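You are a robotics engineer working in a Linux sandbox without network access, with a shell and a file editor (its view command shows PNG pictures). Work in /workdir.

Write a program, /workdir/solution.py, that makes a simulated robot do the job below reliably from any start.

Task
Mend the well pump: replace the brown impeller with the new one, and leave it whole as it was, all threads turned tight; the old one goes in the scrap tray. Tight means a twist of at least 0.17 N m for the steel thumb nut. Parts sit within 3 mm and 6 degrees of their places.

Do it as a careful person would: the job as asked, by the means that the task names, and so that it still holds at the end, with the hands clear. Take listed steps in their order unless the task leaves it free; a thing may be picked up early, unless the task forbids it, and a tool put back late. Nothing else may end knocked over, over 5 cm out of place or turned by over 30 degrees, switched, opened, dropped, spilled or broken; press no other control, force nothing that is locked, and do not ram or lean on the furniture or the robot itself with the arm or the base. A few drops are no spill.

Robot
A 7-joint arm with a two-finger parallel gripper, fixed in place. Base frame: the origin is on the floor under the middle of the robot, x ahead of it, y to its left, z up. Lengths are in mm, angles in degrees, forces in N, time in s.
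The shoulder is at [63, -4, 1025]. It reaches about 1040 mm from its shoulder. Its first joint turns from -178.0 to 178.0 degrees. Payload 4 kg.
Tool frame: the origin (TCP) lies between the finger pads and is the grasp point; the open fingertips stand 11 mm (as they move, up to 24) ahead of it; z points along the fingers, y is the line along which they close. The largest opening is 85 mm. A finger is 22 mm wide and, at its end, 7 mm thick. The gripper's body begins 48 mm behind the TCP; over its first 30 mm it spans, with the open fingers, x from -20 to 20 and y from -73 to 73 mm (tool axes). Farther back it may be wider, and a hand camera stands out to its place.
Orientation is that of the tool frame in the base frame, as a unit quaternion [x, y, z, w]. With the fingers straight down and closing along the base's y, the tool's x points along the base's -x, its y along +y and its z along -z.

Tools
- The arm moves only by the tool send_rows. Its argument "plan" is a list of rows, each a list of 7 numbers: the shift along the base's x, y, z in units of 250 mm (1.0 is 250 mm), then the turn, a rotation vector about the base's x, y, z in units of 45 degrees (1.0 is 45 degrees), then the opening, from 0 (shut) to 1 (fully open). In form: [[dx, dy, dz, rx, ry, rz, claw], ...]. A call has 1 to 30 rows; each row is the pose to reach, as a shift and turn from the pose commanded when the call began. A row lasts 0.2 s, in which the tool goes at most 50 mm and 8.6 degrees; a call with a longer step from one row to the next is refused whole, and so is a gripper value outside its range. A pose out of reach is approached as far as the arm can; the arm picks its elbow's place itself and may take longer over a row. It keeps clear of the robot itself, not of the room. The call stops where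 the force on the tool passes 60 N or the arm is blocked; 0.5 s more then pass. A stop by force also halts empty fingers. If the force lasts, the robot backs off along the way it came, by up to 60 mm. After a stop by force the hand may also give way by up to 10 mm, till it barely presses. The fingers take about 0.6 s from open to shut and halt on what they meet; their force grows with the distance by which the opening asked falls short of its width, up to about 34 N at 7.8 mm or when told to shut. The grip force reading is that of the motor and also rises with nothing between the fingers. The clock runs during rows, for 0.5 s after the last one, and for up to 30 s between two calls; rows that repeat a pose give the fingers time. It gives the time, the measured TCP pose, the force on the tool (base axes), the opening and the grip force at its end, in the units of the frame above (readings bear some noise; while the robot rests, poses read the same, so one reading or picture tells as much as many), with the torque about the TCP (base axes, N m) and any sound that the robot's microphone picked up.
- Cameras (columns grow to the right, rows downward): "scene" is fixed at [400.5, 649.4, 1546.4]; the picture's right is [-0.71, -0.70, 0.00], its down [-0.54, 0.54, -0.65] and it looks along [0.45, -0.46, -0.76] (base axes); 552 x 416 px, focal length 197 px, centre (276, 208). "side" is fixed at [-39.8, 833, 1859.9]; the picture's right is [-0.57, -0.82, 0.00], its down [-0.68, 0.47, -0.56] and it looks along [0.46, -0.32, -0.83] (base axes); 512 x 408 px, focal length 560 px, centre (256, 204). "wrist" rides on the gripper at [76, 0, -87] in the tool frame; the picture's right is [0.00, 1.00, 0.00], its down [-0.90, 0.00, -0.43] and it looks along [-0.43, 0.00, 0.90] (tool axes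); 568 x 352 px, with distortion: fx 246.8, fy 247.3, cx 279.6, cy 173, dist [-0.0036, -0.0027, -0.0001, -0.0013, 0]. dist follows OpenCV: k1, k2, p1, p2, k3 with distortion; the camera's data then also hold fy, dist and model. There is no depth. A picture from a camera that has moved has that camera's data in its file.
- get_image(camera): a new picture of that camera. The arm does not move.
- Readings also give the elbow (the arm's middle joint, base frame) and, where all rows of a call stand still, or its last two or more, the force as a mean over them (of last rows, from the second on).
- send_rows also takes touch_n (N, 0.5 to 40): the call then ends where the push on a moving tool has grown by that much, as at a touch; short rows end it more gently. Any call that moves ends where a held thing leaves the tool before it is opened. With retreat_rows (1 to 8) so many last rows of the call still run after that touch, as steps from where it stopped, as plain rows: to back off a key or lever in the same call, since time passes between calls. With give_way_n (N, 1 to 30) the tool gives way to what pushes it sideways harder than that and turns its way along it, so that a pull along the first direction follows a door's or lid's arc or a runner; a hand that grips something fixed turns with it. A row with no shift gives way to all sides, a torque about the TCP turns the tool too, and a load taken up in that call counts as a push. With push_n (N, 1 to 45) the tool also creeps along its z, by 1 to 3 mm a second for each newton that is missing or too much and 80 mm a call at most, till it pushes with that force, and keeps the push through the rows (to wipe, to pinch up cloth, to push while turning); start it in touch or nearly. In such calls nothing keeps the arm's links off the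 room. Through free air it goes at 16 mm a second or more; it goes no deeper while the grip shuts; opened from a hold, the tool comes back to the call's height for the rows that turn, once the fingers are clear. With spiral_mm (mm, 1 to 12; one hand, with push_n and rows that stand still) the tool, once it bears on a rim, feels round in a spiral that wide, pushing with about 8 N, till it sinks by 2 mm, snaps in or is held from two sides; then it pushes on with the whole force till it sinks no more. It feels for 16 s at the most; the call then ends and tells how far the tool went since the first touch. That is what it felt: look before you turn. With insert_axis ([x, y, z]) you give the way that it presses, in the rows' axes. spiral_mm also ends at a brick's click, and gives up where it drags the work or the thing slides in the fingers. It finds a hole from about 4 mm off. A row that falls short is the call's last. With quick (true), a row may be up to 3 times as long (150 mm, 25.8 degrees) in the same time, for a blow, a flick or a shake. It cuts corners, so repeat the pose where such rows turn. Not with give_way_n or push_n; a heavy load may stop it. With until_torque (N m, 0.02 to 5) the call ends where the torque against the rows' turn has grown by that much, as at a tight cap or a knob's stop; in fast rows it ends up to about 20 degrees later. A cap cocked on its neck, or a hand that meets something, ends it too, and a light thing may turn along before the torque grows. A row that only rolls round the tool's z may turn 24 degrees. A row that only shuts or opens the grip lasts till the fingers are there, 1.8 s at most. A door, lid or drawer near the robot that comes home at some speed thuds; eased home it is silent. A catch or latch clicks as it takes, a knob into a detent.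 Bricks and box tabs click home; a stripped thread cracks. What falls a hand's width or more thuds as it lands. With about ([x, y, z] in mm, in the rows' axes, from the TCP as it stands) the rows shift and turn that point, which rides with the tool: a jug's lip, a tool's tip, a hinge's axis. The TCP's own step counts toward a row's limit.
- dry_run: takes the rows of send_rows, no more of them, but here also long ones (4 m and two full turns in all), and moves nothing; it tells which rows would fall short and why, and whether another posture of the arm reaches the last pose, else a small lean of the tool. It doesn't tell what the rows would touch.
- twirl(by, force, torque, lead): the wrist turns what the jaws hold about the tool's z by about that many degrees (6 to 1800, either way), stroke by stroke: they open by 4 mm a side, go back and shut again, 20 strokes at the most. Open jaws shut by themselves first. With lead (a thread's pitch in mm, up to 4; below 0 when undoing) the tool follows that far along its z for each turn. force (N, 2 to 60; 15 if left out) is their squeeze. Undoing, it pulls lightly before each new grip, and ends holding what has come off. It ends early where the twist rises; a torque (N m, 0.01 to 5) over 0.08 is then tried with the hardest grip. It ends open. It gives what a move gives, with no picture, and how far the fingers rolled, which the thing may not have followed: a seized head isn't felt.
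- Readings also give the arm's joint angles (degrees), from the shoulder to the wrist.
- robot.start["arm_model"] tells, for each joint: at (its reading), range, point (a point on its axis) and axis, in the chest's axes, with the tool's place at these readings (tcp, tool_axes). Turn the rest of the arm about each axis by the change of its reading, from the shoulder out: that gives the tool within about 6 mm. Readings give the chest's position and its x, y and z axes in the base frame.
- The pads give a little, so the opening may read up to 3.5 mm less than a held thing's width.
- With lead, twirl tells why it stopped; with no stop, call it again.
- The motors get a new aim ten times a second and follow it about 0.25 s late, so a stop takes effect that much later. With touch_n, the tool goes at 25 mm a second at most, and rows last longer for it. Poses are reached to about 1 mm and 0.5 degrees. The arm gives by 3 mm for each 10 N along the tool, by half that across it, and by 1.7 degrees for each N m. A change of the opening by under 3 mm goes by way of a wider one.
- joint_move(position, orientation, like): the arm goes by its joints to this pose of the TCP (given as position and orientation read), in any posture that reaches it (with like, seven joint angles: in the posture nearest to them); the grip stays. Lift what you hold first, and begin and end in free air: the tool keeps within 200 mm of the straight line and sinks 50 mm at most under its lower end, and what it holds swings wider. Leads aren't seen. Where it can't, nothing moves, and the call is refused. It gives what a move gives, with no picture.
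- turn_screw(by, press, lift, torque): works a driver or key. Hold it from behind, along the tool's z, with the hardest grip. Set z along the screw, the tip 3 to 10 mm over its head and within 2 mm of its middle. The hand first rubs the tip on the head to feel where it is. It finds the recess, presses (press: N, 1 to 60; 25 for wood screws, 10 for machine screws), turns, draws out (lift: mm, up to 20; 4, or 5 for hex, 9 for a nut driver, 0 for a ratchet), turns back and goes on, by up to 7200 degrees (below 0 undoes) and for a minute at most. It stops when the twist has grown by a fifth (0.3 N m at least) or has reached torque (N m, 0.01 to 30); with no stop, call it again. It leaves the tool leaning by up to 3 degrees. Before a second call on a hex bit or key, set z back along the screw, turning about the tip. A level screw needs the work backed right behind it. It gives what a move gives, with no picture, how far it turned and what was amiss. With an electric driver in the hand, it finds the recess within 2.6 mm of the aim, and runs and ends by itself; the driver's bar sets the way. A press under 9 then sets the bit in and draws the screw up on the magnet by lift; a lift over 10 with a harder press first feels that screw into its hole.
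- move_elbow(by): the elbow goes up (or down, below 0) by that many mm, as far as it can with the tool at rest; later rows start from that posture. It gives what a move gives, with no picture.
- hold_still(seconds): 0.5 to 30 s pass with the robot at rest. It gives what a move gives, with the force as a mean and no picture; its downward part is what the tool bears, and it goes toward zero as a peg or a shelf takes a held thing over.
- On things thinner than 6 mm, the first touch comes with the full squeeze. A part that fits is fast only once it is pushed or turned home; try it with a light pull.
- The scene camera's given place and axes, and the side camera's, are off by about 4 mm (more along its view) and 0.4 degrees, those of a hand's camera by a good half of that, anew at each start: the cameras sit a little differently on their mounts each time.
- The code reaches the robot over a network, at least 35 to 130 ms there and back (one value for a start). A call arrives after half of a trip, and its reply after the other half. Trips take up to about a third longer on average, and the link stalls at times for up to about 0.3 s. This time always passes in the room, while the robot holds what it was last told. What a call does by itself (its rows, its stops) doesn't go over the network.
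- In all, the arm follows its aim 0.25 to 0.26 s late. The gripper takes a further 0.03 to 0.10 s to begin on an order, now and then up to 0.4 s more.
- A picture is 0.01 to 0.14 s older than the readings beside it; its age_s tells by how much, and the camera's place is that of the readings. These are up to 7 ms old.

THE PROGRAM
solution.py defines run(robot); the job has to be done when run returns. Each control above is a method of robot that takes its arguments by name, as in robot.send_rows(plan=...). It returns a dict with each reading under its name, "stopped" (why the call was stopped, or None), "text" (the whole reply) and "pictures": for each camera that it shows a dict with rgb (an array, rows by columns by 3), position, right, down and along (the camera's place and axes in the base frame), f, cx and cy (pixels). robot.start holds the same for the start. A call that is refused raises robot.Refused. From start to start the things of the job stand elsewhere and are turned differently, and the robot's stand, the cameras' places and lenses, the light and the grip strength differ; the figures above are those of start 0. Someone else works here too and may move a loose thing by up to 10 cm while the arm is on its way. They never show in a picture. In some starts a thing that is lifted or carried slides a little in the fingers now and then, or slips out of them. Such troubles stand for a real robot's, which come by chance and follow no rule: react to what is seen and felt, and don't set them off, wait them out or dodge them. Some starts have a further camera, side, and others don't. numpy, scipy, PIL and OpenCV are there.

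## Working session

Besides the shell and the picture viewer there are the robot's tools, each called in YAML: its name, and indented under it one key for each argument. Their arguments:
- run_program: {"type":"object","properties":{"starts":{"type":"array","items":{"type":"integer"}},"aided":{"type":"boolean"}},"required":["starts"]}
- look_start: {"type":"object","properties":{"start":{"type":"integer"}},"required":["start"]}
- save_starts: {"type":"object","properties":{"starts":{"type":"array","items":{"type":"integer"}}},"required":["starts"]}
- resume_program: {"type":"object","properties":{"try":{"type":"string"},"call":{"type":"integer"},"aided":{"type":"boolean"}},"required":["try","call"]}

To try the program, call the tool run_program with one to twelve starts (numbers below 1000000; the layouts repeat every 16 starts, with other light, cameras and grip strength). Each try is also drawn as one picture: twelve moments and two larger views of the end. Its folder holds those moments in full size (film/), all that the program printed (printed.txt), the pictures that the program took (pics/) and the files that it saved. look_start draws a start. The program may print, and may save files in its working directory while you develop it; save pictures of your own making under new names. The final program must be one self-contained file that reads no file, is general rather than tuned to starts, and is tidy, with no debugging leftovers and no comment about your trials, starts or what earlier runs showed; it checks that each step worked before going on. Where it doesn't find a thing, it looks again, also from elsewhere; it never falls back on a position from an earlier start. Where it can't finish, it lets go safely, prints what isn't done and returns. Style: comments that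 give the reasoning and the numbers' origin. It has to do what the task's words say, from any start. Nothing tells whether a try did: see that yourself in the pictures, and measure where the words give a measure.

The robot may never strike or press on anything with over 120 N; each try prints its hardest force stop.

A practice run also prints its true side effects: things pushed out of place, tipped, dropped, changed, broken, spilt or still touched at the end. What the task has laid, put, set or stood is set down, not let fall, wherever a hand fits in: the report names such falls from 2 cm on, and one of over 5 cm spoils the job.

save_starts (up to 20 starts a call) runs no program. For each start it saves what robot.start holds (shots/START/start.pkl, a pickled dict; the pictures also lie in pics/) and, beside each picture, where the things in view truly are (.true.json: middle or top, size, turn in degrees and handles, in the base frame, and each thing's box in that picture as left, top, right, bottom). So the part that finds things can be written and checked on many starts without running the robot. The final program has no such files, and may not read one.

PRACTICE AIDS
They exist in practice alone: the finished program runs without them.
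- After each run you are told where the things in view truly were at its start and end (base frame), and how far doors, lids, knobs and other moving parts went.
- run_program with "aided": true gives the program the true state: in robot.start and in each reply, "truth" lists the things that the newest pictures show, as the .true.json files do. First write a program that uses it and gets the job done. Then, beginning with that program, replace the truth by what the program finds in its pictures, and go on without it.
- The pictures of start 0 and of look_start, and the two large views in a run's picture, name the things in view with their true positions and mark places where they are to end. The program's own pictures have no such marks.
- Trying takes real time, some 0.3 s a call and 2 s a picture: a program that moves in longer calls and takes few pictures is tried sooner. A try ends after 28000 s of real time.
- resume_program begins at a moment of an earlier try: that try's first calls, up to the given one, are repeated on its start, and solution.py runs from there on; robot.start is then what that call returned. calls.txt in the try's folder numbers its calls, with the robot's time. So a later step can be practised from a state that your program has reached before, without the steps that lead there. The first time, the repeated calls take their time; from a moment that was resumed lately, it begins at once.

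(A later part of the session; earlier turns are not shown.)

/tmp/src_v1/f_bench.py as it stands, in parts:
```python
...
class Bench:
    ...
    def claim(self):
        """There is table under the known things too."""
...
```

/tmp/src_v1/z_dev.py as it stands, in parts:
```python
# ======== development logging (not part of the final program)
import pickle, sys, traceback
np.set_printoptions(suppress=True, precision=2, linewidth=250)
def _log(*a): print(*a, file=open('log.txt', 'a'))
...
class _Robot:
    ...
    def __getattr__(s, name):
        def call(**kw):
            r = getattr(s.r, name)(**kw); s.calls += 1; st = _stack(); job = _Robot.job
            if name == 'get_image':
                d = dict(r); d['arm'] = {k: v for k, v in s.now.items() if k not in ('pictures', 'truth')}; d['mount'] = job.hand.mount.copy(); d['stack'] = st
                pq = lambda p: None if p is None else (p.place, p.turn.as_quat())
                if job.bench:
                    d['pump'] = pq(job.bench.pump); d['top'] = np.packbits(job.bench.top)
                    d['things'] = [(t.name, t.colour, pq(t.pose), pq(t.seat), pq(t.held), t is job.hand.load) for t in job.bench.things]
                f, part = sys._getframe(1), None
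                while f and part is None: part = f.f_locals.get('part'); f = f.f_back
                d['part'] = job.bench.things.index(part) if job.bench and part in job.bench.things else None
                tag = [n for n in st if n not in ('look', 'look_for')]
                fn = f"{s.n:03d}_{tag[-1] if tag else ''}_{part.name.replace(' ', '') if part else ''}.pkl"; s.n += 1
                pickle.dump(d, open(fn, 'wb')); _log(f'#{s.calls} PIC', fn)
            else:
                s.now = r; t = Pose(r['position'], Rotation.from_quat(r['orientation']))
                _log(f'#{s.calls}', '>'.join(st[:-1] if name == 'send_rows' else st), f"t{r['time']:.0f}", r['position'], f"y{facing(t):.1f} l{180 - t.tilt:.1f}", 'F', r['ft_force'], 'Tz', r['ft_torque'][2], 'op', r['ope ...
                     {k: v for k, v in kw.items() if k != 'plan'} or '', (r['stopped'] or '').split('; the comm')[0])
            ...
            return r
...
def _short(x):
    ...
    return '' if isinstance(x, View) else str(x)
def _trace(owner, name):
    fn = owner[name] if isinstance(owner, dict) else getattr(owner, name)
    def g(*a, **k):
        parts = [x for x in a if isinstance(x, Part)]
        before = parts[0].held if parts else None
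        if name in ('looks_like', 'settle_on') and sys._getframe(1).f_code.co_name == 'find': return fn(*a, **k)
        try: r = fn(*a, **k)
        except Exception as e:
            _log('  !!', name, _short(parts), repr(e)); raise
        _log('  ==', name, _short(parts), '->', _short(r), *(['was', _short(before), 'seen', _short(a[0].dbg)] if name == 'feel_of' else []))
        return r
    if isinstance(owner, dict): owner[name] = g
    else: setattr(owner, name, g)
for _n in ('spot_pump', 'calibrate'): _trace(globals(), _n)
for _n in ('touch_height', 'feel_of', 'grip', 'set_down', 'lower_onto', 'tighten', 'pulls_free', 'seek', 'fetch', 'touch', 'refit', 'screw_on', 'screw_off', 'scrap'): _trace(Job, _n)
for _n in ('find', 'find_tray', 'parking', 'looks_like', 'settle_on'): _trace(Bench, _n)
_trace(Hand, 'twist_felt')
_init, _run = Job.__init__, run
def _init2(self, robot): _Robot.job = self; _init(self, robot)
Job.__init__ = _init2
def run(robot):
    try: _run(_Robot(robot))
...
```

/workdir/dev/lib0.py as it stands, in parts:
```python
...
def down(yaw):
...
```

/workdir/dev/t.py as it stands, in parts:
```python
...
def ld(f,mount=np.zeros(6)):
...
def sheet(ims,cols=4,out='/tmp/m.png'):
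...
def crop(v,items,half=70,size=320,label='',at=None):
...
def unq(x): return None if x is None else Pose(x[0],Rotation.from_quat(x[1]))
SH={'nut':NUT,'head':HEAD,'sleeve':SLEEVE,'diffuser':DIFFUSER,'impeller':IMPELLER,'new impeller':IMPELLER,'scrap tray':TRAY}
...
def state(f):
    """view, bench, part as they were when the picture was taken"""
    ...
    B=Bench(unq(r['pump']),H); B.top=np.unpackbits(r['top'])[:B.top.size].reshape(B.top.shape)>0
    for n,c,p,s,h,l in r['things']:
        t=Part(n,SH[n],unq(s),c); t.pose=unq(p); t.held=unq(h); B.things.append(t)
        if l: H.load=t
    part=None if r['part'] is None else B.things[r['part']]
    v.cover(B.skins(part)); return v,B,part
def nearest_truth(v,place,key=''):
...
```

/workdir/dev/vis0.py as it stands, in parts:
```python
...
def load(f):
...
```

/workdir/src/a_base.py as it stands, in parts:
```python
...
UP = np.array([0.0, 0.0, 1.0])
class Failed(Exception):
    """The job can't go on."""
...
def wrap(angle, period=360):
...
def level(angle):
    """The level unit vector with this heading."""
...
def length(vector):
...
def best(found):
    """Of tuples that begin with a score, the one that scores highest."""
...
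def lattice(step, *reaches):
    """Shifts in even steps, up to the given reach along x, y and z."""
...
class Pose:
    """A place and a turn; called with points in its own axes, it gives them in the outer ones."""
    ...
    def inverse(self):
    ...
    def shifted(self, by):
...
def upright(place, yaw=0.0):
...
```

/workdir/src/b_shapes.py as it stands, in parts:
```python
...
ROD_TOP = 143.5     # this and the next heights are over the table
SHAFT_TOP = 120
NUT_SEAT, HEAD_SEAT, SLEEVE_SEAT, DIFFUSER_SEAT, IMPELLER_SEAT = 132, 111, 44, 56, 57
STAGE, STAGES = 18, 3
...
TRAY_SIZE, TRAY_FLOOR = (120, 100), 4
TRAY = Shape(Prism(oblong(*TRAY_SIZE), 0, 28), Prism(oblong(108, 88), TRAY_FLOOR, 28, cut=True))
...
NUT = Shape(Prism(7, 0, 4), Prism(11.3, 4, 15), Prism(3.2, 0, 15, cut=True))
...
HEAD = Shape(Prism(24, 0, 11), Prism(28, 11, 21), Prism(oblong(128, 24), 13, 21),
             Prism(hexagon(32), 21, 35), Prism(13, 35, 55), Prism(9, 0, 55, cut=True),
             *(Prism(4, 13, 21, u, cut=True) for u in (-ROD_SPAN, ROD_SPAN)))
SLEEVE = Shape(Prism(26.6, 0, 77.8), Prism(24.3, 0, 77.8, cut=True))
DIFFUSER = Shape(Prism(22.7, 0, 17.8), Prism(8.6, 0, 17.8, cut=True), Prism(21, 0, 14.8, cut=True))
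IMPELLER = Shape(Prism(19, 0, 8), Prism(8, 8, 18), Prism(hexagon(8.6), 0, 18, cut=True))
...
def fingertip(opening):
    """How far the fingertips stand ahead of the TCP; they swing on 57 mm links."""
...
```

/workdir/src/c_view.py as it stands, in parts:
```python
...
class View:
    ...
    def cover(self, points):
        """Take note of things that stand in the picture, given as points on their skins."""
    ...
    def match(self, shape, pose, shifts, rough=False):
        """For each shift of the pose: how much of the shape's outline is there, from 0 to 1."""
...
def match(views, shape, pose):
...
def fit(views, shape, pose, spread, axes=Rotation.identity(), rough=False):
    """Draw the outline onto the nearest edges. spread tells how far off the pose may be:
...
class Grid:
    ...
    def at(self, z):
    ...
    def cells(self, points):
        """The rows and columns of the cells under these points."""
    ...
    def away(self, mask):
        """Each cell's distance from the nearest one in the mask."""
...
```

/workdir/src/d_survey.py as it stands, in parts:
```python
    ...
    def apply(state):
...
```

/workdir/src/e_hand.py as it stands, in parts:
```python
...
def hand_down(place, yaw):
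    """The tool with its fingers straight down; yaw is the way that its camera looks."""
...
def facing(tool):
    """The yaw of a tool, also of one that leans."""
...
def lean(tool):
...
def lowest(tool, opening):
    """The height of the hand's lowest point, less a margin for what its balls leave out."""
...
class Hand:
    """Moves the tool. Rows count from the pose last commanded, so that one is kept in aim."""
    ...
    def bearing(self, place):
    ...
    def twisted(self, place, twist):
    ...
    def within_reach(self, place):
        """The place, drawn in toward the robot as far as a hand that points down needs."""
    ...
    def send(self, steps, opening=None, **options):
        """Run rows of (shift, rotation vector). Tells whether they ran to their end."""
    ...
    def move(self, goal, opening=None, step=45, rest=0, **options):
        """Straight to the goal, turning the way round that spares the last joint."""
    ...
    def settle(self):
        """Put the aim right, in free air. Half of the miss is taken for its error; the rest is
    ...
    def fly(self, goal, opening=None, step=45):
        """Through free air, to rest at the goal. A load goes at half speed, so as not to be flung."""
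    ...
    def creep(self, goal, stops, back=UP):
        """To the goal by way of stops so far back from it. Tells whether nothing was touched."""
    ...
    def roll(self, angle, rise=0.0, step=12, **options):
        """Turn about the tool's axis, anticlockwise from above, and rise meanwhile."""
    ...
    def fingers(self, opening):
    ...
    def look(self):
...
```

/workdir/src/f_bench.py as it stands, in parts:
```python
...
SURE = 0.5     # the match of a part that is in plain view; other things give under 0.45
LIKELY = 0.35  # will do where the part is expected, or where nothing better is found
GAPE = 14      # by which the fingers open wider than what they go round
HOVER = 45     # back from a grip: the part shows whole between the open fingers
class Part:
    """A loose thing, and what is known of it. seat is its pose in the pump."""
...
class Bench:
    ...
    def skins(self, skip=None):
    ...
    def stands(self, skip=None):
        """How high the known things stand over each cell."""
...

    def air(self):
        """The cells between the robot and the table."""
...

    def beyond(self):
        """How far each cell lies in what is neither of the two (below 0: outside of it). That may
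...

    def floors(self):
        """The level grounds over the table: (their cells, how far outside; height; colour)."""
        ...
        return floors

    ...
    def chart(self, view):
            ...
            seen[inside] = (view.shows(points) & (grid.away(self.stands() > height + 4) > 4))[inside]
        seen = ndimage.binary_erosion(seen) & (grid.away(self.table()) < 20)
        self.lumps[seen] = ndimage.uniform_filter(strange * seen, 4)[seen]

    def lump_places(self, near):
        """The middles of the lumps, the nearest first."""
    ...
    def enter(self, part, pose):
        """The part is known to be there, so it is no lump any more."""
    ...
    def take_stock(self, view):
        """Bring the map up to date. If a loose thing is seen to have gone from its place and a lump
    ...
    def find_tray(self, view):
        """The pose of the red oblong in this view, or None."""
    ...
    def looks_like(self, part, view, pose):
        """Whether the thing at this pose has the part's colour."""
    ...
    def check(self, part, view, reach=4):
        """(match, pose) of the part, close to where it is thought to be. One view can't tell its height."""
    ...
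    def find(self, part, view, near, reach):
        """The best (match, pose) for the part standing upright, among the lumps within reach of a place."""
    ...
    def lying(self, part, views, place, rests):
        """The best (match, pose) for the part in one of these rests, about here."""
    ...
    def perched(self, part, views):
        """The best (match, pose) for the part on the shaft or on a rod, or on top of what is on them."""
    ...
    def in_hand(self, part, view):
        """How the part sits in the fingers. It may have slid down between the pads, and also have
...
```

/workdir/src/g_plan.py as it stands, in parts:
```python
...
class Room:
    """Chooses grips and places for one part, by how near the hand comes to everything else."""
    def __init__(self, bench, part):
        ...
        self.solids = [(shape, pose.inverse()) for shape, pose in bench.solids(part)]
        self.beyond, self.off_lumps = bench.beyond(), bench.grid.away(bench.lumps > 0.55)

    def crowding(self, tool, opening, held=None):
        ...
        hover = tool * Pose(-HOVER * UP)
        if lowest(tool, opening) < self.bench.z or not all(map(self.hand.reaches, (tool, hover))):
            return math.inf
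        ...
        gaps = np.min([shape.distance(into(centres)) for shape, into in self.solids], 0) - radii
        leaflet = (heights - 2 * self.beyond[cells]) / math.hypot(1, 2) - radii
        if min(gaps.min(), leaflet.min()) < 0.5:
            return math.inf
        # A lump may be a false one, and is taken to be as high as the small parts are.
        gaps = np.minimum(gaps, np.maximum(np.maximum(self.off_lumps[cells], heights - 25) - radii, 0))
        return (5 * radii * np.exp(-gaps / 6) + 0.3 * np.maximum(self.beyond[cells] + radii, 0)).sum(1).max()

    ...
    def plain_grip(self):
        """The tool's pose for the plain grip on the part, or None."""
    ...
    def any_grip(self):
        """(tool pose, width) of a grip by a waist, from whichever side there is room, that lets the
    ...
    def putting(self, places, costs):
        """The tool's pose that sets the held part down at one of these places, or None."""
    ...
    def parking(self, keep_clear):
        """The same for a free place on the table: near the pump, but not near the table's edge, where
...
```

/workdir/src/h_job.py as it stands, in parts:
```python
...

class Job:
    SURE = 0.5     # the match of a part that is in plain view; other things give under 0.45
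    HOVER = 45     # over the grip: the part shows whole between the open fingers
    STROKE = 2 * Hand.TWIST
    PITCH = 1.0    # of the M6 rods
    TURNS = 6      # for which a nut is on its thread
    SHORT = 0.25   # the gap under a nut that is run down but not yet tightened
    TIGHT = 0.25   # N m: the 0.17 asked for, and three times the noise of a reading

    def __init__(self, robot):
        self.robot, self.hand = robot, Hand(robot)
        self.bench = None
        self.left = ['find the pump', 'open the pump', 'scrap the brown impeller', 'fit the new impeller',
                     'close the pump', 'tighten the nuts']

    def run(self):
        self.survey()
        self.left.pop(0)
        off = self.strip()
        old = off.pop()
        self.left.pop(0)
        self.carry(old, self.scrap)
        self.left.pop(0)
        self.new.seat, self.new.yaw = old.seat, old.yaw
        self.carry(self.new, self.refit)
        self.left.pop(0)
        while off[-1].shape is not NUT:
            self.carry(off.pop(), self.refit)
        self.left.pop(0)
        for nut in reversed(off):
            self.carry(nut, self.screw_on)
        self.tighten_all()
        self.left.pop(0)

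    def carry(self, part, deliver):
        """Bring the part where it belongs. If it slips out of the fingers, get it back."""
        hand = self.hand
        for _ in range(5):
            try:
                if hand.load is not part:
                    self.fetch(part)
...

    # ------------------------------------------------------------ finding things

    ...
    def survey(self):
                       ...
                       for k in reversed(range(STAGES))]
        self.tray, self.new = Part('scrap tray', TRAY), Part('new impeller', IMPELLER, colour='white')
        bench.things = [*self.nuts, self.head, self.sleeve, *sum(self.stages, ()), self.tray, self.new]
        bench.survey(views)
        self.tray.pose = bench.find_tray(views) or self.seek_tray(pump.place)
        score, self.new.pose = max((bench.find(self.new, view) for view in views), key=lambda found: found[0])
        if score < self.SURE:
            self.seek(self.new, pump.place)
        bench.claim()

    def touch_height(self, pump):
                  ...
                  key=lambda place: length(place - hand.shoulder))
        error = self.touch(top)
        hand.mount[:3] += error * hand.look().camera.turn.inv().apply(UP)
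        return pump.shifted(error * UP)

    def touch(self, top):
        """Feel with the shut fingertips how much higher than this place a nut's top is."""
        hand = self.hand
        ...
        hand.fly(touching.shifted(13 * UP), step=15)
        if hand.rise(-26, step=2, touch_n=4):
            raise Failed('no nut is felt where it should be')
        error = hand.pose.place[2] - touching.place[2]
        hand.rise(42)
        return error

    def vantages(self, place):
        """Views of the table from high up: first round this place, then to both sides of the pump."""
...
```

```bash
cd /workdir && python - <<'E'
def sub(f,a,b):
    s=open(f).read(); assert s.count(a)==1,(f,a,s.count(a)); open(f,'w').write(s.replace(a,b))
def cut(f,a,b,new):
    s=open(f).read(); i=s.index(a); j=s.index(b,i); open(f,'w').write(s[:i]+new+s[j:])
f='src/f_bench.py'
cut(f,'    def air(self):','    def floors(self):','''    def past(self, mask):
        """How far each cell lies past the first one of the mask on the line from the robot to it."""
        grid, shoulder = self.grid, self.hand.shoulder
        sector = np.degrees(np.arctan2(grid.y - shoulder[1], grid.x - shoulder[0])).astype(int) % 360
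        radius, first = grid.off(shoulder), np.full(360, 1e4)
        np.minimum.at(first, sector[mask], radius[mask])
        return radius - first[sector]

    def air(self):
        """The cells between the robot and the table."""
        table = self.table()
        past = self.past(table)
        return ~table & (past < 20) & (past > -1e3)

    def unknown(self):
        """How high something may stand over each cell that is neither table nor air. Next to the
        pump that is the leaflet, which leans away from the robot and rises by under 2 mm in each one."""
        unknown = ndimage.binary_opening(~self.table() & ~self.air(), iterations=3)
        return unknown * (2 * self.past(unknown) + 5)

''')
sub(f,'''        seen = ndimage.binary_erosion(seen) & (grid.away(self.table()) < 20)
''','''        sight = np.linspace(grid.at(self.z), view.camera.place, 12)[1:-1]
        seen &= (self.unknown()[grid.cells(sight)] < sight[..., 2] - self.z).all(0) & self.table()
        seen = ndimage.binary_erosion(seen)
''')
f='src/g_plan.py'
sub(f,'''        self.beyond, self.off_lumps = bench.beyond(), bench.grid.away(bench.lumps > 0.55)
''','''        unknown = bench.unknown()  # how far off it is, at every 20 mm of height
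        self.off_unknown = np.array([bench.grid.away(unknown > height) for height in range(0, 500, 20)])
        self.off_lumps = bench.grid.away(bench.lumps > 0.55)
''')
sub(f,'''not all(map(self.hand.reaches, (tool, hover))):''','''not all(map(self.hand.reaches, (tool, hover.shifted(80 * UP)))):''')
sub(f,'''        leaflet = (heights - 2 * self.beyond[cells]) / math.hypot(1, 2) - radii
        if min(gaps.min(), leaflet.min()) < 0.5:
            return math.inf
''','''        storeys = np.clip((heights - radii) // 20, 0, len(self.off_unknown) - 1).astype(int)
        gaps = np.minimum(gaps, self.off_unknown[(storeys, *cells)] - radii)
        if gaps.min() < 0.5:
            return math.inf
''')
sub(f,'''        return (5 * radii * np.exp(-gaps / 6) + 0.3 * np.maximum(self.beyond[cells] + radii, 0)).sum(1).max()''',
'''        return (5 * radii * np.exp(-gaps / 6) + 0.3 * np.maximum(radii - self.off_unknown[0][cells], 0)).sum(1).max()''')
f='src/h_job.py'
cut(f,'class Job:','    # ------------------------------------------------------------ finding things','''class Job:
    STROKE = 2 * Hand.TWIST
    PITCH = 1.0   # of the M6 rods
    THREAD = 6.0  # how far a nut rises before it is off its thread
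    SHORT = 0.25  # the gap under a nut that is run down but not yet tightened
    # N m. A reading has a noise of 0.025, so FIRM is well over the 0.17 asked for. At about 0.4
    # the pads slip on the nut, so they can't strip its thread.
    FIRM, TIGHT = 0.24, 0.32

    def __init__(self, robot):
        self.robot, self.hand = robot, Hand(robot)
        self.bench = None
        self.left = ['find the parts', 'scrap the brown impeller', 'fit the new impeller', 'close the pump',
                     'tighten the nuts', 'check the scrap tray']

    def run(self):
        self.survey()
        self.left.pop(0)
        *off, old = self.strip()
        self.left.pop(0)
        self.new.seat, self.new.yaw = old.seat, old.yaw
        self.carry(self.new, self.refit)
        self.left.pop(0)
        for part in reversed(off):
            self.carry(part, self.screw_on if part.shape is NUT else self.refit)
        self.left.pop(0)
        self.tighten_all()
        self.left.pop(0)
        self.travel(self.over(old.pose.place), 85)
        if not self.in_tray(old):
            self.carry(old, self.scrap)
        self.left.pop(0)

    def carry(self, part, deliver):
        """Bring the part where it belongs. If it is lost on the way, get it back."""
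        hand = self.hand
        for _ in range(10):
            try:
                if part.pose is part.seat:
                    self.take(part)
                else:
                    self.fetch(part)
                if deliver(part):
                    return
            except Lost:
                print(f'The {part.name} is neither in the fingers nor in its place; looking for it.')
                hand.load = None
                self.seek(part, hand.pose.place)
        raise Failed(f'the {part.name} could not be put in its place')

''')
sub(f,'''        self.tray, self.new = Part('scrap tray', TRAY), Part('new impeller', IMPELLER, colour='white')
        bench.things = [*self.nuts, self.head, self.sleeve, *sum(self.stages, ()), self.tray, self.new]
        bench.survey(views)
        self.tray.pose = bench.find_tray(views) or self.seek_tray(pump.place)
        score, self.new.pose = max((bench.find(self.new, view) for view in views), key=lambda found: found[0])
        if score < self.SURE:
            self.seek(self.new, pump.place)
        bench.claim()
''','''        self.new = Part('new impeller', IMPELLER, colour='white')
        bench.things += [*self.nuts, self.head, self.sleeve, *sum(self.stages, ()), self.new]
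        for view in views:
            bench.take_stock(view)
        if bench.tray.pose is None:
            self.seek_tray(pump.place)
        score, pose = best(bench.find(self.new, view, pump.place, 300) for view in views)
        if score > SURE:
            bench.enter(self.new, pose)
        else:
            self.seek(self.new, pump.place)
''')
sub(f,'''        error = self.touch(top)
''','''        error = self.touch(top)
        if error is None:
            raise Failed('no nut is felt where one is seen')
''')
sub(f,'''how much higher than this place a nut's top is."""''','''how much higher than this place a nut's top is; None if it is not there."""''')
sub(f,'''        if hand.rise(-26, step=2, touch_n=4):
            raise Failed('no nut is felt where it should be')
        error = hand.pose.place[2] - touching.place[2]
''','''        error = None if hand.rise(-26, step=2, touch_n=4) else hand.pose.place[2] - touching.place[2]
''')
s=open(f).read(); s=s[:s.index('    def vantages(self, place):')]
s+='''    def look(self, part=None):
        """A picture in which to see this part. The map is brought up to date from it."""
        view = self.hand.look()
        self.bench.take_stock(view)
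        view.cover(self.bench.skins(part))
        return view

    def vantages(self, place):
        """Views of the table from high up: first round this place, then all round the pump."""
        hand, bench = self.hand, self.bench
        side = level(hand.bearing(bench.pump.place) + 90)
        now = float(np.clip(hand.twist(hand.aim), -120, 120))
        for target, twist in [(place, now), (place, now - math.copysign(120, now)),
                              (bench.pump.place + 230 * side, -90), (bench.pump.place - 230 * side, 90),
                              (bench.pump.place, 0), (bench.pump.place + 100 * side, 120),
                              (bench.pump.place - 100 * side, -120)]:
            yaw = hand.bearing(target) + 180 + twist
            over = hand.within_reach(np.array([*target[:2], bench.z + 320]) - 40 * level(yaw))
            self.travel(hand.twisted(over, twist), None if hand.load else 85)
            yield self.look()

    def seek_tray(self, place):
        if not any(self.bench.find_tray(view) for view in self.vantages(place)):
            raise Failed('the scrap tray is not to be seen')

    def close_views(self, part, place):
        """Two views of a place from opposite sides, as low as the hand can move about."""
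        hand, views = self.hand, []
        for twist in np.array([95, -95]) * math.copysign(1, hand.twist(hand.aim)):
            yaw = hand.bearing(place) + 180 + twist
            self.travel(self.over(place - 35 * level(yaw), yaw), 85)
            views.append(self.look(part))
        return views

    def sightings(self, part, place):
        """(match, pose) for each place where a part that was last known about here may have got to."""
        bench, tried = self.bench, []
        at_pump = length((place - bench.pump.place)[:2]) < 110
        if at_pump and part.seat:
            yield bench.perched(part, self.close_views(part, bench.pump.place))
        vantages = self.vantages(place)
        while len(tried) < 15:
            spots = [spot for spot in bench.lump_places(place) if all(length(spot - old) > 25 for old in tried)]
            if spots and (tried or at_pump or next(vantages, None)):
                views = self.close_views(part, spots[0])
                spot = min(bench.lump_places(spots[0]) + [spots[0]], key=lambda new: length(new - spots[0]) or 40)
                tried += [spots[0], spot]
                yield bench.lying(part, views, spot, Part.RESTS[part.shape])
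            elif next(vantages, None) is None:
                break
        if part.seat and not at_pump:
            yield bench.perched(part, self.close_views(part, bench.pump.place))

    def seek(self, part, place):
        part.pose, found = None, []
        for sighting in self.sightings(part, place):
            found.append(sighting)
            if sighting[0] > SURE:
                break
        score, pose = best(found)
        if score < LIKELY:
            raise Failed(f'the {part.name} is not to be seen')
        self.bench.enter(part, pose)

    def confirm(self, part):
        """Look whether the part still lies where it did; if not, find it."""
        before = part.pose
        score, pose = self.bench.check(part, self.look(part))
        if score < LIKELY - 0.05:
            self.seek(part, before.place)
            return False
        part.pose = pose
        return length(pose.place - before.place) < 6

    def in_tray(self, part):
        self.confirm(part)
        inside = self.bench.tray.pose.inverse()(part.pose(part.shape.middle))
        return (np.abs(inside) < [TRAY_SIZE[0] / 2, TRAY_SIZE[1] / 2, TRAY.height]).all()

    def check_hold(self, part):
        view = self.look(part)
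        part.held = self.bench.in_hand(part, view)
        return view

    # ------------------------------------------------------------ carrying things

    def clear_height(self, goal):
        """The TCP's height at which the hand and its load pass over everything on the way to the goal."""
        hand, bench, hang = self.hand, self.bench, 0.0
        for tool in (hand.aim, hand_down(goal.place, 0), goal):
            tool = Pose(np.zeros(3), tool.turn)
            hang = max(hang, -lowest(tool, 0))
            if hand.load:  # it may slide down by some 8 mm
                hang = max(hang, 8 - (tool * hand.load.held)(hand.load.shape.rims)[:, 2].min())
        way = np.zeros(bench.top.shape, bool)
        way[bench.grid.cells(np.linspace(hand.aim.place, goal.place, 100))] = True
        off, unknown = bench.grid.away(way), np.minimum(bench.unknown(), 270)  # the leaflet's height
        # The camera reaches out by 110 mm, at 70 mm over the TCP.
        return bench.z + 12 + max(max(bench.stands(hand.load).max(), unknown[off < 55].max()) + hang,
                                  unknown[off < 120].max() - 70)

    def over(self, place, yaw=None):
        """The hand pointing down, at that height over this place."""
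        hand = self.hand
        if yaw is None:
            yaw = hand.bearing(place) + 180 + np.clip(hand.twist(hand.aim), -140, 140)
        return hand_down(hand.within_reach(np.array([*place[:2], self.clear_height(hand_down(place, yaw))])), yaw)

    def travel(self, goal, opening=None):
        """Up, across, and down to the goal. The hand doesn't lean while it crosses or turns."""
        hand, height = self.hand, self.clear_height(goal)
        if hand.aim.place[2] < height - 3 and not hand.rise(height - hand.aim.place[2], step=15):
            if hand.now['stopped']:
                raise Failed('the hand is held down')
        for tool in (hand.aim, goal):
            if lean(tool) > 15:
                place = np.array([*tool.place[:2], max(height, tool.place[2])])
                hand.fly(hand_down(hand.within_reach(place), facing(tool)), opening)
        if goal.place[2] < height - 3:
            hand.fly(goal.shifted((height - goal.place[2]) * UP), opening)
            if lean(goal) > 15 and not hand.move(goal, step=5, touch_n=8) and hand.now['stopped']:
                raise Failed('something is in the way of the hand')
        hand.fly(goal, opening, step=45 if goal.place[2] >= height - 3 else 25)

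    def hold(self, part, pose):
        """The fingers have shut on the part at this pose, which squares it up and centres it."""
        hand = self.hand
        held = hand.pose.inverse() * pose
        held = held.turned(Rotation.align_vectors([held.axis * [1, 0, 1]], [held.axis])[0], fingertip(hand.opening) * UP)
        part.held, part.gripped, hand.load = held.shifted([0, -held.place[1], 0]), hand.opening, part

    def grip(self, part, pose, goal, width):
        """Go in along the fingers and shut them on the part. Tells whether they have it."""
        hand = self.hand
        hand.fingers(width + GAPE)
        if hand.creep(goal, (10, 4, 0), -goal.axis) or length(hand.pose.place - goal.place) < 2.5:
            hand.fingers(0)
            if abs(hand.opening - width + 1) < 4:
                self.hold(part, pose)
                part.pose = None
                return True
            hand.fingers(width + GAPE)
        hand.move(goal * Pose(-HOVER * UP), step=12)
        return False

    def let_go(self, part, pose):
        hand = self.hand
        hand.fingers(part.gripped + GAPE)
        part.pose = pose
        hand.move(hand.aim * Pose(-HOVER * UP), step=12)

    def set_down(self, part, goal, slack):
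        """Lower the held part till it bears, and let go; not if it bears more than slack too high,
        or not at all. A part that is not let go upright may tip or roll, and is found anew."""
        hand = self.hand
        self.travel(goal.shifted(25 * UP))
        if hand.move(goal.shifted(-slack * UP - 7 * UP), step=3, touch_n=4) or hand.pose.place[2] > goal.place[2] + slack:
            return False
        pose = hand.pose * part.held
        self.let_go(part, upright([*pose.place[:2], goal(part.held.place)[2]], pose.yaw))
        if pose.tilt > 3:
            self.seek(part, pose.place)
        return True

    def park(self, part):
        bench = self.bench
        for slack in (5, 15, 15, 15):
            keep_clear = [thing.pose.place for thing in (self.new, bench.tray) if thing.pose]
            goal = Room(bench, part).parking(keep_clear)
            self.travel(self.over(goal.place, facing(goal)))
            self.check_hold(part)
            goal = Room(bench, part).parking(keep_clear)
            if self.set_down(part, goal, slack):
                return True
            bench.lumps[bench.grid.off(goal(part.held.place)) < 25] = 1
        raise Failed(f'the {part.name} could not be set down')

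    def fetch(self, part):
        """Pick the part up in the plain grip, wherever it lies by now. If it is on its side or hard
        to get at, it is first taken by any grip and stood in the open, as often as that needs."""
        bench = self.bench
        for _ in range(15):
            # Look from the height of the pump, and again from close by: someone may have moved it.
            goal = Room(bench, part).plain_grip()
            self.travel(self.over(part.pose(part.shape.middle), goal and facing(goal)), 85)
            if not self.confirm(part):
                continue
            room = Room(bench, part)
            plain = room.plain_grip()
            goal, width = (plain, part.width) if plain else room.any_grip()
            grip = part.pose.inverse() * goal
            self.travel(goal * Pose(-HOVER * UP), width + GAPE)
            if not self.confirm(part):
                continue
            pose = part.pose
            if self.grip(part, pose, pose * grip, width):
                if plain and part.shape is NUT and length(pose.place - part.seat.place) < self.THREAD + 2:
                    self.unscrew(part, self.THREAD)
                if plain:
                    return
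                self.park(part)
            else:
                self.seek(part, pose.place)
        raise Failed(f'the {part.name} could not be picked up')

    # ------------------------------------------------------------ taking the pump apart

    def strip(self):
        """Take parts off, down to the brown impeller, which goes in the tray. Gives them in order."""
        off = []
        for part in (*self.nuts, self.head, self.sleeve, *sum(self.stages, ())):
            self.carry(part, lambda part: self.scrap(part) if part.colour == 'brown' else self.park(part))
            off.append(part)
            if part.colour == 'brown':
                return off
        raise Failed('there is no brown impeller in the pump')

    def take(self, part):
        """Take a part from its seat. The head is gripped by two flats of its boss; the parts under
        it 30 degrees off the line of the rods, so that neither rod hides them from the camera."""
        hand, bench, shape = self.hand, self.bench, part.shape
        if shape is NUT:
            part.yaw = hand.bearing(part.seat.place) + 180 - Hand.TWIST
        else:
            yaws = bench.pump.yaw + np.array((90, -90) if shape is HEAD else (30, -30, 150, -150))
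            part.yaw = min(yaws, key=lambda yaw: abs(hand.twist(hand_down(bench.pump.place, yaw))))
        for _ in range(3):
            self.travel(hand_down(part.seat.place + (part.hold + HOVER) * UP, part.yaw), part.width + GAPE)
            view = self.look(part)
            pose = fit([view], shape, part.seat, [1, 1, 0, 0, 0, 1.0 * (shape is HEAD)])
            if shape is IMPELLER:
                part.colour = 'brown'
                if not bench.looks_like(part, view, pose):
                    part.colour = 'white'
            if self.grip(part, pose, hand_down(pose.place + part.hold * UP, part.yaw), part.width):
                if shape is NUT:
                    part.seat = Pose((part.seat.place + pose.place) / 2, part.seat.turn)
                    self.unscrew(part, 0.0)
                return
        raise Failed(f'the {part.name} could not be gripped')

    def regrip(self, nut, twist, raised):
        """Open, turn back to this twist, and shut again; raised is how far the nut is off its seat."""
        hand = self.hand
        goal = hand.twisted(nut.seat.place + (nut.hold + raised) * UP, twist)
        hand.fingers(nut.width + 8)
        hand.settle()
        turn = twist - hand.twist(hand.aim)
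        count = math.ceil(abs(turn) / 12) or 1
        hand.send([((goal.place - hand.aim.place) * t, -hand.aim.axis * turn * t)
                   for t in np.arange(1, count + 1) / count])
        hand.fingers(0)
        if abs(hand.opening - nut.width) > 3:
            raise Lost
        self.hold(nut, nut.seat.shifted(raised * UP))
        nut.pose = nut.seat

    def pulls_free(self):
        """Pull lightly: 6 mm of the arm's give is about 15 N. If the nut holds, go back."""
        hand = self.hand
        before = hand.pose.place[2]
        hand.rise(6, step=3, rest=1)
        if hand.pose.place[2] > before + 4:
            return True
        hand.rise(-6)
        return False

    def unscrew(self, nut, raised):
        rise = self.PITCH * self.STROKE / 360
        for _ in range(15):
            if raised > self.THREAD - 0.5 and self.pulls_free():
                nut.pose = None
                return
            self.regrip(nut, -Hand.TWIST, raised)
            self.hand.roll(self.STROKE, rise)
            raised = min(raised + rise, self.THREAD)
        raise Failed('a nut does not come off')

    def scrap(self, old):
        bench = self.bench
        for slack in (5, 15, 15, 15):
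            self.travel(self.over(bench.tray.pose.place).shifted(30 * UP))
            if bench.find_tray(self.check_hold(old)) is None:
                self.seek_tray(bench.tray.pose.place)
            shifts = lattice(12, 24, 12, 0)
            goal = Room(bench, old).putting(bench.tray.pose(shifts + TRAY_FLOOR * UP), np.linalg.norm(shifts, axis=1))
            if goal and self.set_down(old, goal, slack):
                return self.in_tray(old)
        raise Failed('the brown impeller could not be laid in the tray')

    # ------------------------------------------------------------ putting the pump together

    def tool_for(self, part, place, yaw):
        """The tool's pose, at about this yaw, in which the held part stands upright at the place."""
        turn = hand_down(place, yaw).turn
        turn = Rotation.align_vectors([UP], [(turn * part.held.turn).apply(UP)])[0] * turn
        return Pose(place - turn.apply(part.held.place), turn)

    def lower_onto(self, part, yaw, meets, home):
        """Lower the held part over its seat. meets is the height of its underside at which it
        first comes on something, and home that at which it is down. Tells whether it got there."""
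        hand = self.hand
        place = np.array([*part.seat.place[:2], self.bench.z + home])
        entry = max(meets, SHAFT_TOP) - home

        def short():
            return hand.pose.place[2] - goal.place[2]

        # Each try looks anew how the part is held. The six-sided bore has 8 degrees of play.
        for turn in (0, 12, -12):
            self.travel(self.tool_for(part, place + (entry + 22) * UP, yaw))
            self.check_hold(part)
            if lean(part.held) > 12:
                break
            if part.shape is IMPELLER:
                yaw = facing(hand.pose) + wrap(part.seat.yaw + turn - (hand.pose * part.held).yaw, 60)
            elif part.shape is HEAD:
                yaw = facing(hand.pose) + wrap(part.seat.yaw - (hand.pose * part.held).yaw, 180)
            goal = self.tool_for(part, place, yaw)
            hand.creep(goal, [entry + 13, *(meets - home + np.array([9, 5, 2]))])
            hand.move(goal.shifted(-6 * UP), step=3, touch_n=10)
            if short() > 2.5:
                hand.send([(np.zeros(3), np.zeros(3))] * 2, push_n=10, spiral_mm=4)
            if short() > 2.5:
                hand.rise(-short() - 6, step=3, touch_n=10)
            if short() < 2.5:
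                return True
        self.park(part)  # to grip it afresh
        return False

    def refit(self, part):
        home = part.seat.place[2] - self.bench.z
        meets = {HEAD: ROD_TOP - 13, SLEEVE: SHAFT_TOP - 9, DIFFUSER: home + STAGE, IMPELLER: SHAFT_TOP}[part.shape]
        if not self.lower_onto(part, part.yaw, meets, home):
            return False
        self.let_go(part, part.seat)
        if self.bench.check(part, self.look(part), 2)[0] < LIKELY - 0.1:
            raise Lost
        return True

    def screw_on(self, nut):
        """Start the nut and run it down till it is just short of the head. If one were tightened
        while the other ear is free, it would lever the head up out of the sleeve."""
        hand, gap = self.hand, self.THREAD
        if not self.lower_onto(nut, hand.bearing(nut.seat.place) + 180 + Hand.TWIST, ROD_TOP, NUT_SEAT + gap):
            return False
        for _ in range(5):
            self.regrip(nut, Hand.TWIST, gap)
            if gap > self.THREAD - self.PITCH:
                hand.rise(-2)  # about 5 N, so that the thread takes
            # The first run stays well short, since only a touch tells where the nut has got to.
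            angle = 360 * (gap - (1.5 if gap > 3 else self.SHORT)) / self.PITCH
            while angle > 0:
                stroke = min(angle, self.STROKE)
                hand.roll(-stroke, -self.PITCH * stroke / 360)
                angle, gap = angle - stroke, gap - self.PITCH * stroke / 360
                if angle > 0:
                    self.regrip(nut, Hand.TWIST, gap)
            self.let_go(nut, nut.seat)
            gap = self.touch(nut.seat([0, 0, NUT.height]))
            if gap is None:
                raise Lost
            if gap < 2 * self.SHORT:
                return True
            self.come_down_on(nut, gap)
        raise Failed('a nut does not run down its thread')

    def come_down_on(self, nut, raised):
        """Put the open fingers round a nut that is on its thread, with a whole stroke ahead."""
        goal = self.hand.twisted(nut.seat.place + (nut.hold + raised) * UP, Hand.TWIST)
        self.travel(goal.shifted(HOVER * UP), nut.width + 8)
        if not self.hand.creep(goal, (20, 3)):
            raise Failed('the fingers do not get round a nut')

    def tighten(self, nut):
        """Turn in small steps till the nut is tight, or has been firm for 60 degrees, over which the
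        twist would grow by 0.9 N m if the pads held. Gives how far it turned before it was firm."""
        hand, firm = self.hand, None
        self.come_down_on(nut, self.SHORT)
        self.regrip(nut, Hand.TWIST, self.SHORT)
        for angle in range(5, 900, 5):
            if hand.twist(hand.aim) < 5 - Hand.TWIST:
                self.regrip(nut, Hand.TWIST, self.SHORT)
            hand.roll(-5, step=2.5)
            twist = hand.now['ft_torque'][2]
            if firm is None and twist > self.FIRM:
                firm = angle
            if twist > self.TIGHT or (firm and angle >= firm + 60):
                self.let_go(nut, nut.seat)
                return firm
        raise Failed('a nut does not get tight')

    def tighten_all(self):
        """Each nut in turn, till both are found still tight: 35 degrees are the give of the pads and the arm."""
        turned = []
        for nut in self.nuts * 5:
            turned.append(self.tighten(nut))
            if len(turned) > 2 and max(turned[-2:]) <= 35:
                return
        raise Failed('the nuts do not stay tight')

    def withdraw(self):
        """Leave nothing in the hand, and the hand clear."""
        hand, part = self.hand, self.hand.load
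        if self.bench is None:
            return
        if part and part.pose is None:
            try:
                self.park(part)
            except (Failed, Lost):
                if hand.load and hand.opening > 6:  # lay it on whatever is below
                    hand.move(Pose([*hand.aim.place[:2], self.bench.z], hand.aim.turn), step=5, touch_n=4)
        hand.fingers(max(hand.asked, hand.opening + 8))
        hand.rise(max(self.clear_height(hand.aim) + 40 - hand.aim.place[2], 1), step=25)


def run(robot):
    job = Job(robot)
    for step in (job.run, job.withdraw):
        try:
            step()
        except (Failed, Lost, robot.Refused) as trouble:
            print(f'Stopped: {str(trouble) or "a part is not where it should be"}.')
    print('Not done: ' + ', '.join(job.left) + '.' if job.left else 'The pump is mended.')
'''
open(f,'w').write(s)
f='src/z_dev.py'
cut(f,'def _trace(owner','_init, _run','''def _trace(owner, name):
    fn = owner[name] if isinstance(owner, dict) else getattr(owner, name)
    def g(*a, **k):
        parts = [x for x in a if isinstance(x, Part)] or ([a[0].part] if isinstance(a[0], Room) else [])
        before = parts[0].held if parts else None
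        caller = sys._getframe(1).f_code.co_name
        t0 = time.process_time()
        try: r = fn(*a, **k)
        except Exception as e:
            _log('  !!', name, _short(parts), repr(e)); raise
        if (name == 'check' and caller == 'take_stock' and r[0] >= LIKELY) or (name == 'lying' and caller != 'sightings'): return r
        t0 = time.process_time() - t0
        _log('  ==', name, _short(parts), '->', _short(r), *(['was', _short(before)] if name == 'in_hand' else []), f'[{t0:.0f}s]' if t0 > 2 else '', caller if name in ('check', 'find') else '')
        return r
    if isinstance(owner, dict): owner[name] = g
    else: setattr(owner, name, g)
for _n in ('spot_pump', 'calibrate'): _trace(globals(), _n)
for _n in ('grip', 'set_down', 'lower_onto', 'tighten', 'pulls_free', 'seek', 'touch', 'refit', 'screw_on', 'scrap'): _trace(Job, _n)
for _n in ('find', 'check', 'lying', 'perched', 'in_hand'): _trace(Bench, _n)
for _n in ('parking', 'any_grip'): _trace(Room, _n)
''')
sub(f,"import pickle, sys, traceback","import pickle, sys, time, traceback")
sub(f,"d['top'] = np.packbits(job.bench.top)","d['top'] = np.packbits(job.bench.top); d['lumps'] = (job.bench.lumps * 255).astype(np.uint8)")
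sub(f,"if n not in ('look', 'look_for')]","if n not in ('look',)]")
f='dev/t.py'
cut(f,"    for n,c,p,s,h,l in r['things']:","    part=None","""    B.things=[]
    if 'lumps' in r: B.lumps=r['lumps']/255.
    for n,c,p,s,h,l in r['things']:
        t=Part(n,SH[n],unq(s),c); t.pose=unq(p); t.held=unq(h); B.things.append(t)
        if t.pose and t.seat and length(t.pose.place-t.seat.place)<1e-6: t.pose=t.seat
        if l: H.load=t; t.gripped=H.opening
        if n=='scrap tray': B.tray=t
""")
sub(f,"    v.cover(B.skins(part))","    B.things.sort(key=lambda t:t is not B.tray); v.cover(B.skins(part))")
E
./build.sh
cat > /tmp/t21.py <<'E'
exec(open('/workdir/dev/t.py').read())
# chart / lumps over a run's pictures, tray finding, seat checks
ims=[]
for run in sys.argv[1:]:
    fs=sorted(glob.glob(f'runs/{run}/*.pkl')); lumps=None; out=[]; t0=time.time()
    _,B0,_=state(fs[7]); B0.top[:]=False; B0.tray.pose=None
    new=[t for t in B0.things if t.name=='new impeller'][0]; was=new.pose; new.pose=None
    mount=pickle.load(open(fs[7],'rb'))['mount']; views=[ld(f,mount) for f in fs[:6]]
    for v in views: B0.take_stock(v)
    s,p=best(B0.find(new,v,B0.pump.place,300) for v in views)
    T=[t for v in views for t in v.truth or [] if 'tray' in t['name']]
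    print(run,'lumps',len(B0.lump_places(B0.pump.place)),'new %.2f'%s,p and p.place-was.place,'tray',B0.tray.pose and (B0.tray.pose.place[:2]-T[0]['centre'][:2],round(wrap(B0.tray.pose.yaw-T[0]['yaw'],90),1)),'%.1fs'%(time.time()-t0))
    def pic(B):
        im=np.zeros(B.top.shape+(3,),np.uint8); im[B.table()]=60; im[B.top]=110; im[B.air()]=(0,0,90)
        u=B.unknown(); im[u>0]=np.c_[np.clip(u[u>0]/2,0,200),np.clip(u[u>0]/4,0,100),0*u[u>0]]
        im[B.stands()>0]=(0,160,0); im[B.lumps>.3]=(200,200,0); im[B.lumps>.55]=(255,255,255)
        return cv2.resize(im[::-1,::-1],None,fx=1.5,fy=1.5,interpolation=cv2.INTER_NEAREST)
    ims.append(pic(B0)); B0.enter(new,p); top,lumps=B0.top,B0.lumps
    for f in fs[7:]:
        v,B,part=state(f); B.top,B.lumps=top,lumps; tp=B.tray.pose=B0.tray.pose; B.take_stock(v); B0.tray.pose=B.tray.pose
        out.append(str(len(B.lump_places(B.pump.place)))+('T%.0f'%length(tp.place-B.tray.pose.place) if tp is not B.tray.pose else ''))
        if 'refit' in f: v.cover(B.skins(part)); out.append('(%s %.2f)'%(part.name[:4],B.check(part,v,2)[0]))
    print('   ',' '.join(out),'%.1fs'%(time.time()-t0)); ims.append(pic(B))
sheet(ims,4)
E
python /tmp/t21.py 010_start0 010_start1 010_start2 010_start5 010_start7 010_start8
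```

```text
1726 solution.pyTraceback (most recent call last):
  File "/tmp/t21.py", line 12, in <module>
    print(run,'lumps',len(B0.lump_places(B0.pump.place)),'new %.2f'%s,p and p.place-was.place,'tray',B0.tray.pose and (B0.tray.pose.place[:2]-T[0]['centre'][:2],round(wrap(B0.tray.pose.yaw-T[0]['yaw'],90),1)),'%.1fs'%(time.time()-t0))
                                                                                                                                              ~~~~^^^^^^^^^^
KeyError: 'centre'
```

```bash
cd /workdir && python - <<'E'
exec(open('/workdir/dev/t.py').read())
v=ld('runs/010_start0/001_find_pump_.pkl')
for t in v.truth: 
    if 'tray' in t['name'] or 'leaf' in t['name'] or 'new' in t['name']: print(t)
print([t['name'] for t in v.truth])
E
```

```text
{'name': 'scrap tray', 'top': [427.0, 569.0, 724.0], 'size': [108.0, 88.0], 'yaw': -20.0}
{'name': 'scrap tray', 'centre': [427.0, 569.0, 734.0], 'size': [120.0, 100.0, 28.0], 'yaw': -20.0, 'tilt': 0, 'foot_top_z': [720.0, 748.0]}
{'name': 'pump leaflet', 'centre': [809.0, 608.0, 853.0], 'size': [420.0, 193.0, 265.0], 'yaw': -60.0, 'tilt': 0, 'foot_top_z': [720.0, 985.0]}
['impeller', 'steel sleeve', 'brass pump head', 'steel thumb nut', 'steel thumb nut', 'scrap tray', 'scrap tray', 'pump leaflet']
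```

```bash
cd /workdir && sed -i "s/if 'tray' in t\['name'\]\]/if 'tray' in t['name'] and 'centre' in t]/" /tmp/t21.py && python /tmp/t21.py 010_start0 010_start1 010_start2 010_start5 010_start7 010_start8
```

```text
010_start0 lumps 9 new 0.64 [-0.03  0.03  0.  ] tray (array([0.05, 2.13]), 0.7) 6.2s
    11T6 12T6 16T2 15 16 17 17T1 17T6 17 18 20T4 (new  0.70) 15 15 17 17 (diff 0.51) 15T3 15T0 15 15 (slee 0.82) 15 16 15T2 15T2 (head 0.63) 14 14 15T4 15T2 15T4 15 14 34.3s
010_start1 lumps 8 new 0.70 [-0.01  0.01  0.  ] tray (array([ 5.51, -2.63]), -2.6) 5.6s
    9T6 11 9 9 11T2 11T1 10 10 10 12T2 14 12 12 14T3 15 15 13 13 (new  0.73) 13 13 13 14 (diff 0.56) 13 13 12 12 (slee 0.68) 14 14 14 15 (head 0.65) 12 13 13 16T3 16 17 15 15 15T3 12T3 12 11 10 41.5s
010_start2 lumps 8 new 0.65 [-0.13  0.04  0.  ] tray (array([1.71, 1.32]), 0.2) 5.5s
    12T3 10T0 13T2 11 11 12 10T2 8T2 8 8 7 (new  0.70) 8 9 9 10 (diff 0.52) 10 10 10 9 (slee 0.68) 11 10 11T2 12T4 (head 0.62) 11 13 14T2 14 14 16 18 31.0s
010_start5 lumps 7 new 0.66 [ 0.01 -0.01  0.  ] tray (array([13.4 ,  0.96]), -0.0) 5.2s
    8T25 12T15 15T19 15 17 17 17T1 15 14 12 12 12 14 14 (new  0.72) 12 12 13 14 (diff 0.52) 13 13 13 14 (slee 0.67) 15 15 15T1 15T0 (head 0.63) 14T0 14T1 15T2 17 17 14 15 32.1s
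010_start7 lumps 11 new 0.63 [ 0.05 -0.02  0.  ] tray (array([-0.8 , -1.41]), -0.6) 5.8s
    12T14 10T14 14T2 14 14 13 9T1 11 11 12 13 (new  0.71) 12T1 13 12 12 (diff 0.56) 13 13 13 13 (slee 0.77) 11 12 10T1 10T0 (head 0.62) 9 9 10 10 10 12 13 30.4s
010_start8 lumps 10 new 0.72 [ 0.   -0.04  0.  ] tray (array([ 0.36, -0.57]), -0.6) 6.8s
    9T2 9T3 11 11 11 14T3 14 16 14 19T3 19T5 18T6 18 17 (new  0.73) 17 16 17 19 (diff 0.57) 17T4 17T1 18T0 15T6 16T5 17T1 14 18 30.3s
```

View /tmp/m.png

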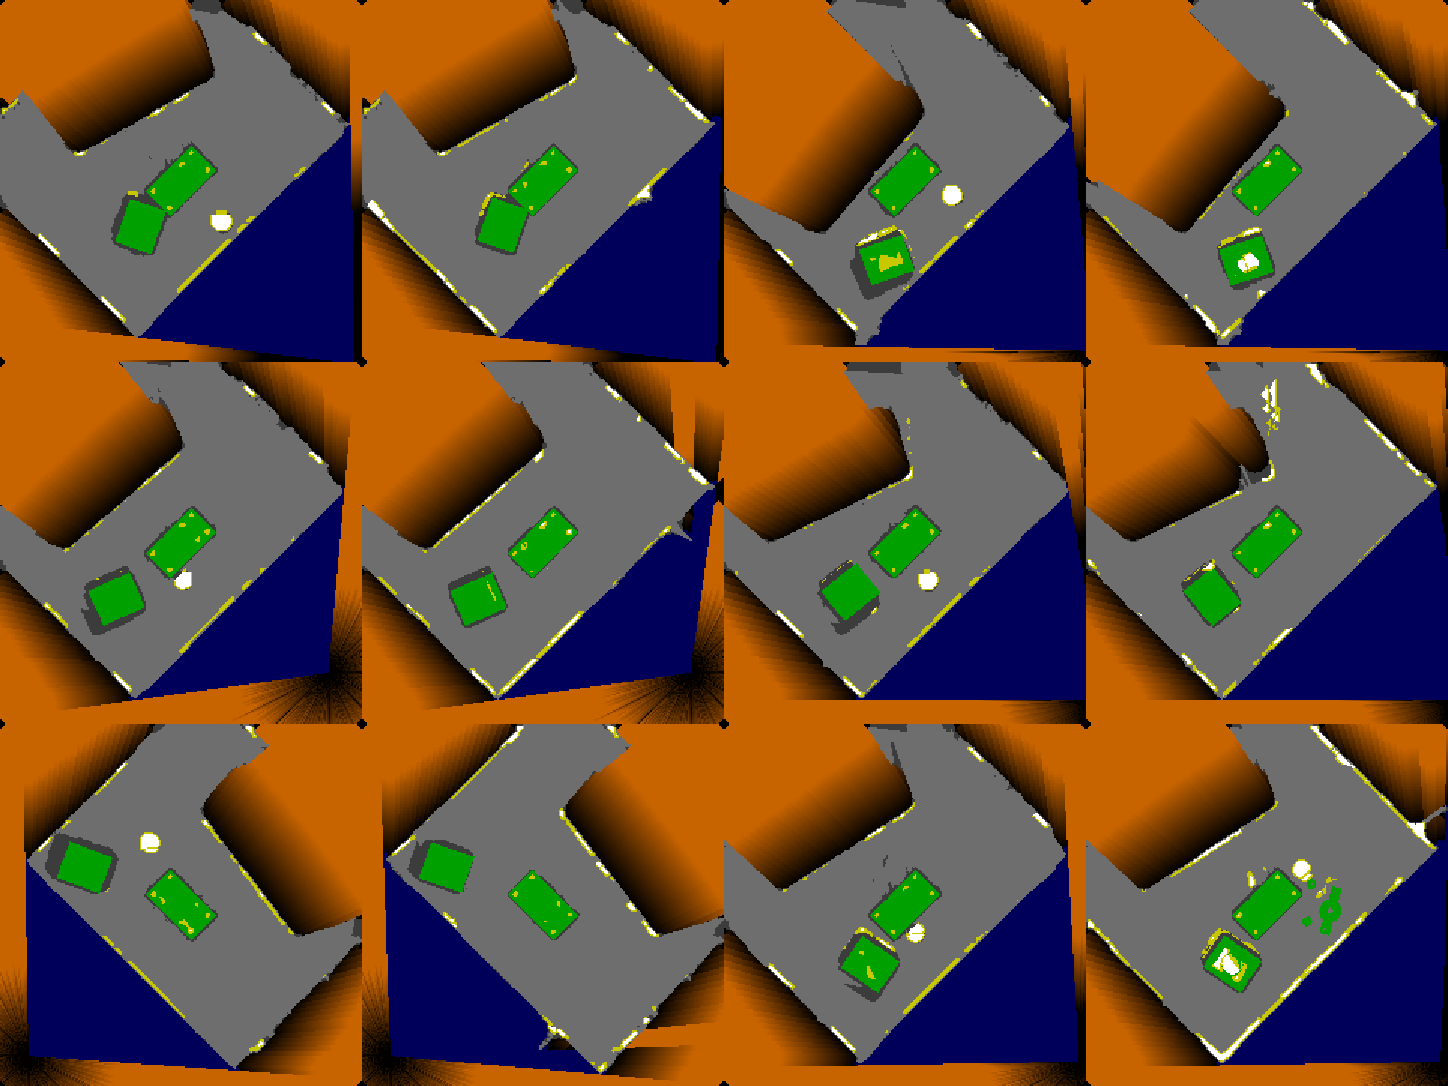

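```bash
cd /workdir && cat > /tmp/t22.py <<'E'
exec(open('/workdir/dev/t.py').read())
ims=[]; rows=[]
for run in sys.argv[1:]:
    fs=sorted(glob.glob(f'runs/{run}/*.pkl')); mount=pickle.load(open(fs[7],'rb'))['mount']; out=[]
    T=[t for f in fs[:3] for t in ld(f).truth or [] if 'tray' in t['name'] and 'centre' in t][0]; tp=upright([*T['centre'][:2],720],T['yaw'])
    for i,f in enumerate(fs):
        v,B,part=state(f if i>6 else fs[7])
        if i<=6: v=ld(f,mount)
        B.tray.pose=None; p=B.find_tray(v)
        if p:
            e=length((p.place-tp.place)[:2]); m=match([v],TRAY,p); mt=match([v],TRAY,fit([v],TRAY,tp,[1,1,0,0,0,1])); out.append('%.0f(%.2f/%.2f)'%(e,m,mt))
            if e>5 or len(ims)<2: ims.append(crop(v,[(TRAY,p)],85,360,f'{f[9:20]} {e:.0f}'))
    print(run,' '.join(out))
sheet(ims[:8],4)
E
python /tmp/t22.py 010_start0 010_start5 010_start7 010_start8
```

```text
010_start0 2(0.68/0.68) 2(0.59/0.59) 4(0.58/0.55) 2(0.60/0.61) 2(0.58/0.59) 4(0.49/0.52) 2(0.55/0.51) 1(0.50/0.55) 1(0.59/0.59) 5(0.46/0.46) 2(0.37/0.37) 2(0.59/0.59) 3(0.53/0.48) 3(0.54/0.55) 3(0.57/0.55) 2(0.58/0.54) 1(0.54/0.52) 4(0.42/0.41)
010_start5 4(0.62/0.62) 5(0.58/0.58) 3(0.43/0.42) 13(0.49/0.54) 12(0.37/0.34) 16(0.47/0.49) 3(0.50/0.52) 3(0.62/0.60) 3(0.50/0.52) 3(0.50/0.52) 3(0.58/0.52) 3(0.40/0.35) 1(0.50/0.50)
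010_start7 2(0.56/0.57) 2(0.57/0.57) 16(0.39/0.51) 2(0.55/0.55) 2(0.55/0.55) 1(0.61/0.61) 2(0.42/0.43) 2(0.57/0.57) 1(0.55/0.55)
010_start8 5(0.64/0.66) 2(0.61/0.64) 1(0.54/0.53) 1(0.56/0.56) 3(0.54/0.55) 4(0.55/0.58) 4(0.52/0.54) 5(0.62/0.62) 1(0.50/0.50) 7(0.49/0.40) 4(0.60/0.53) 2(0.51/0.48) 3(0.65/0.61) 4(0.61/0.64) 2(0.63/0.64) 2(0.67/0.67)
```

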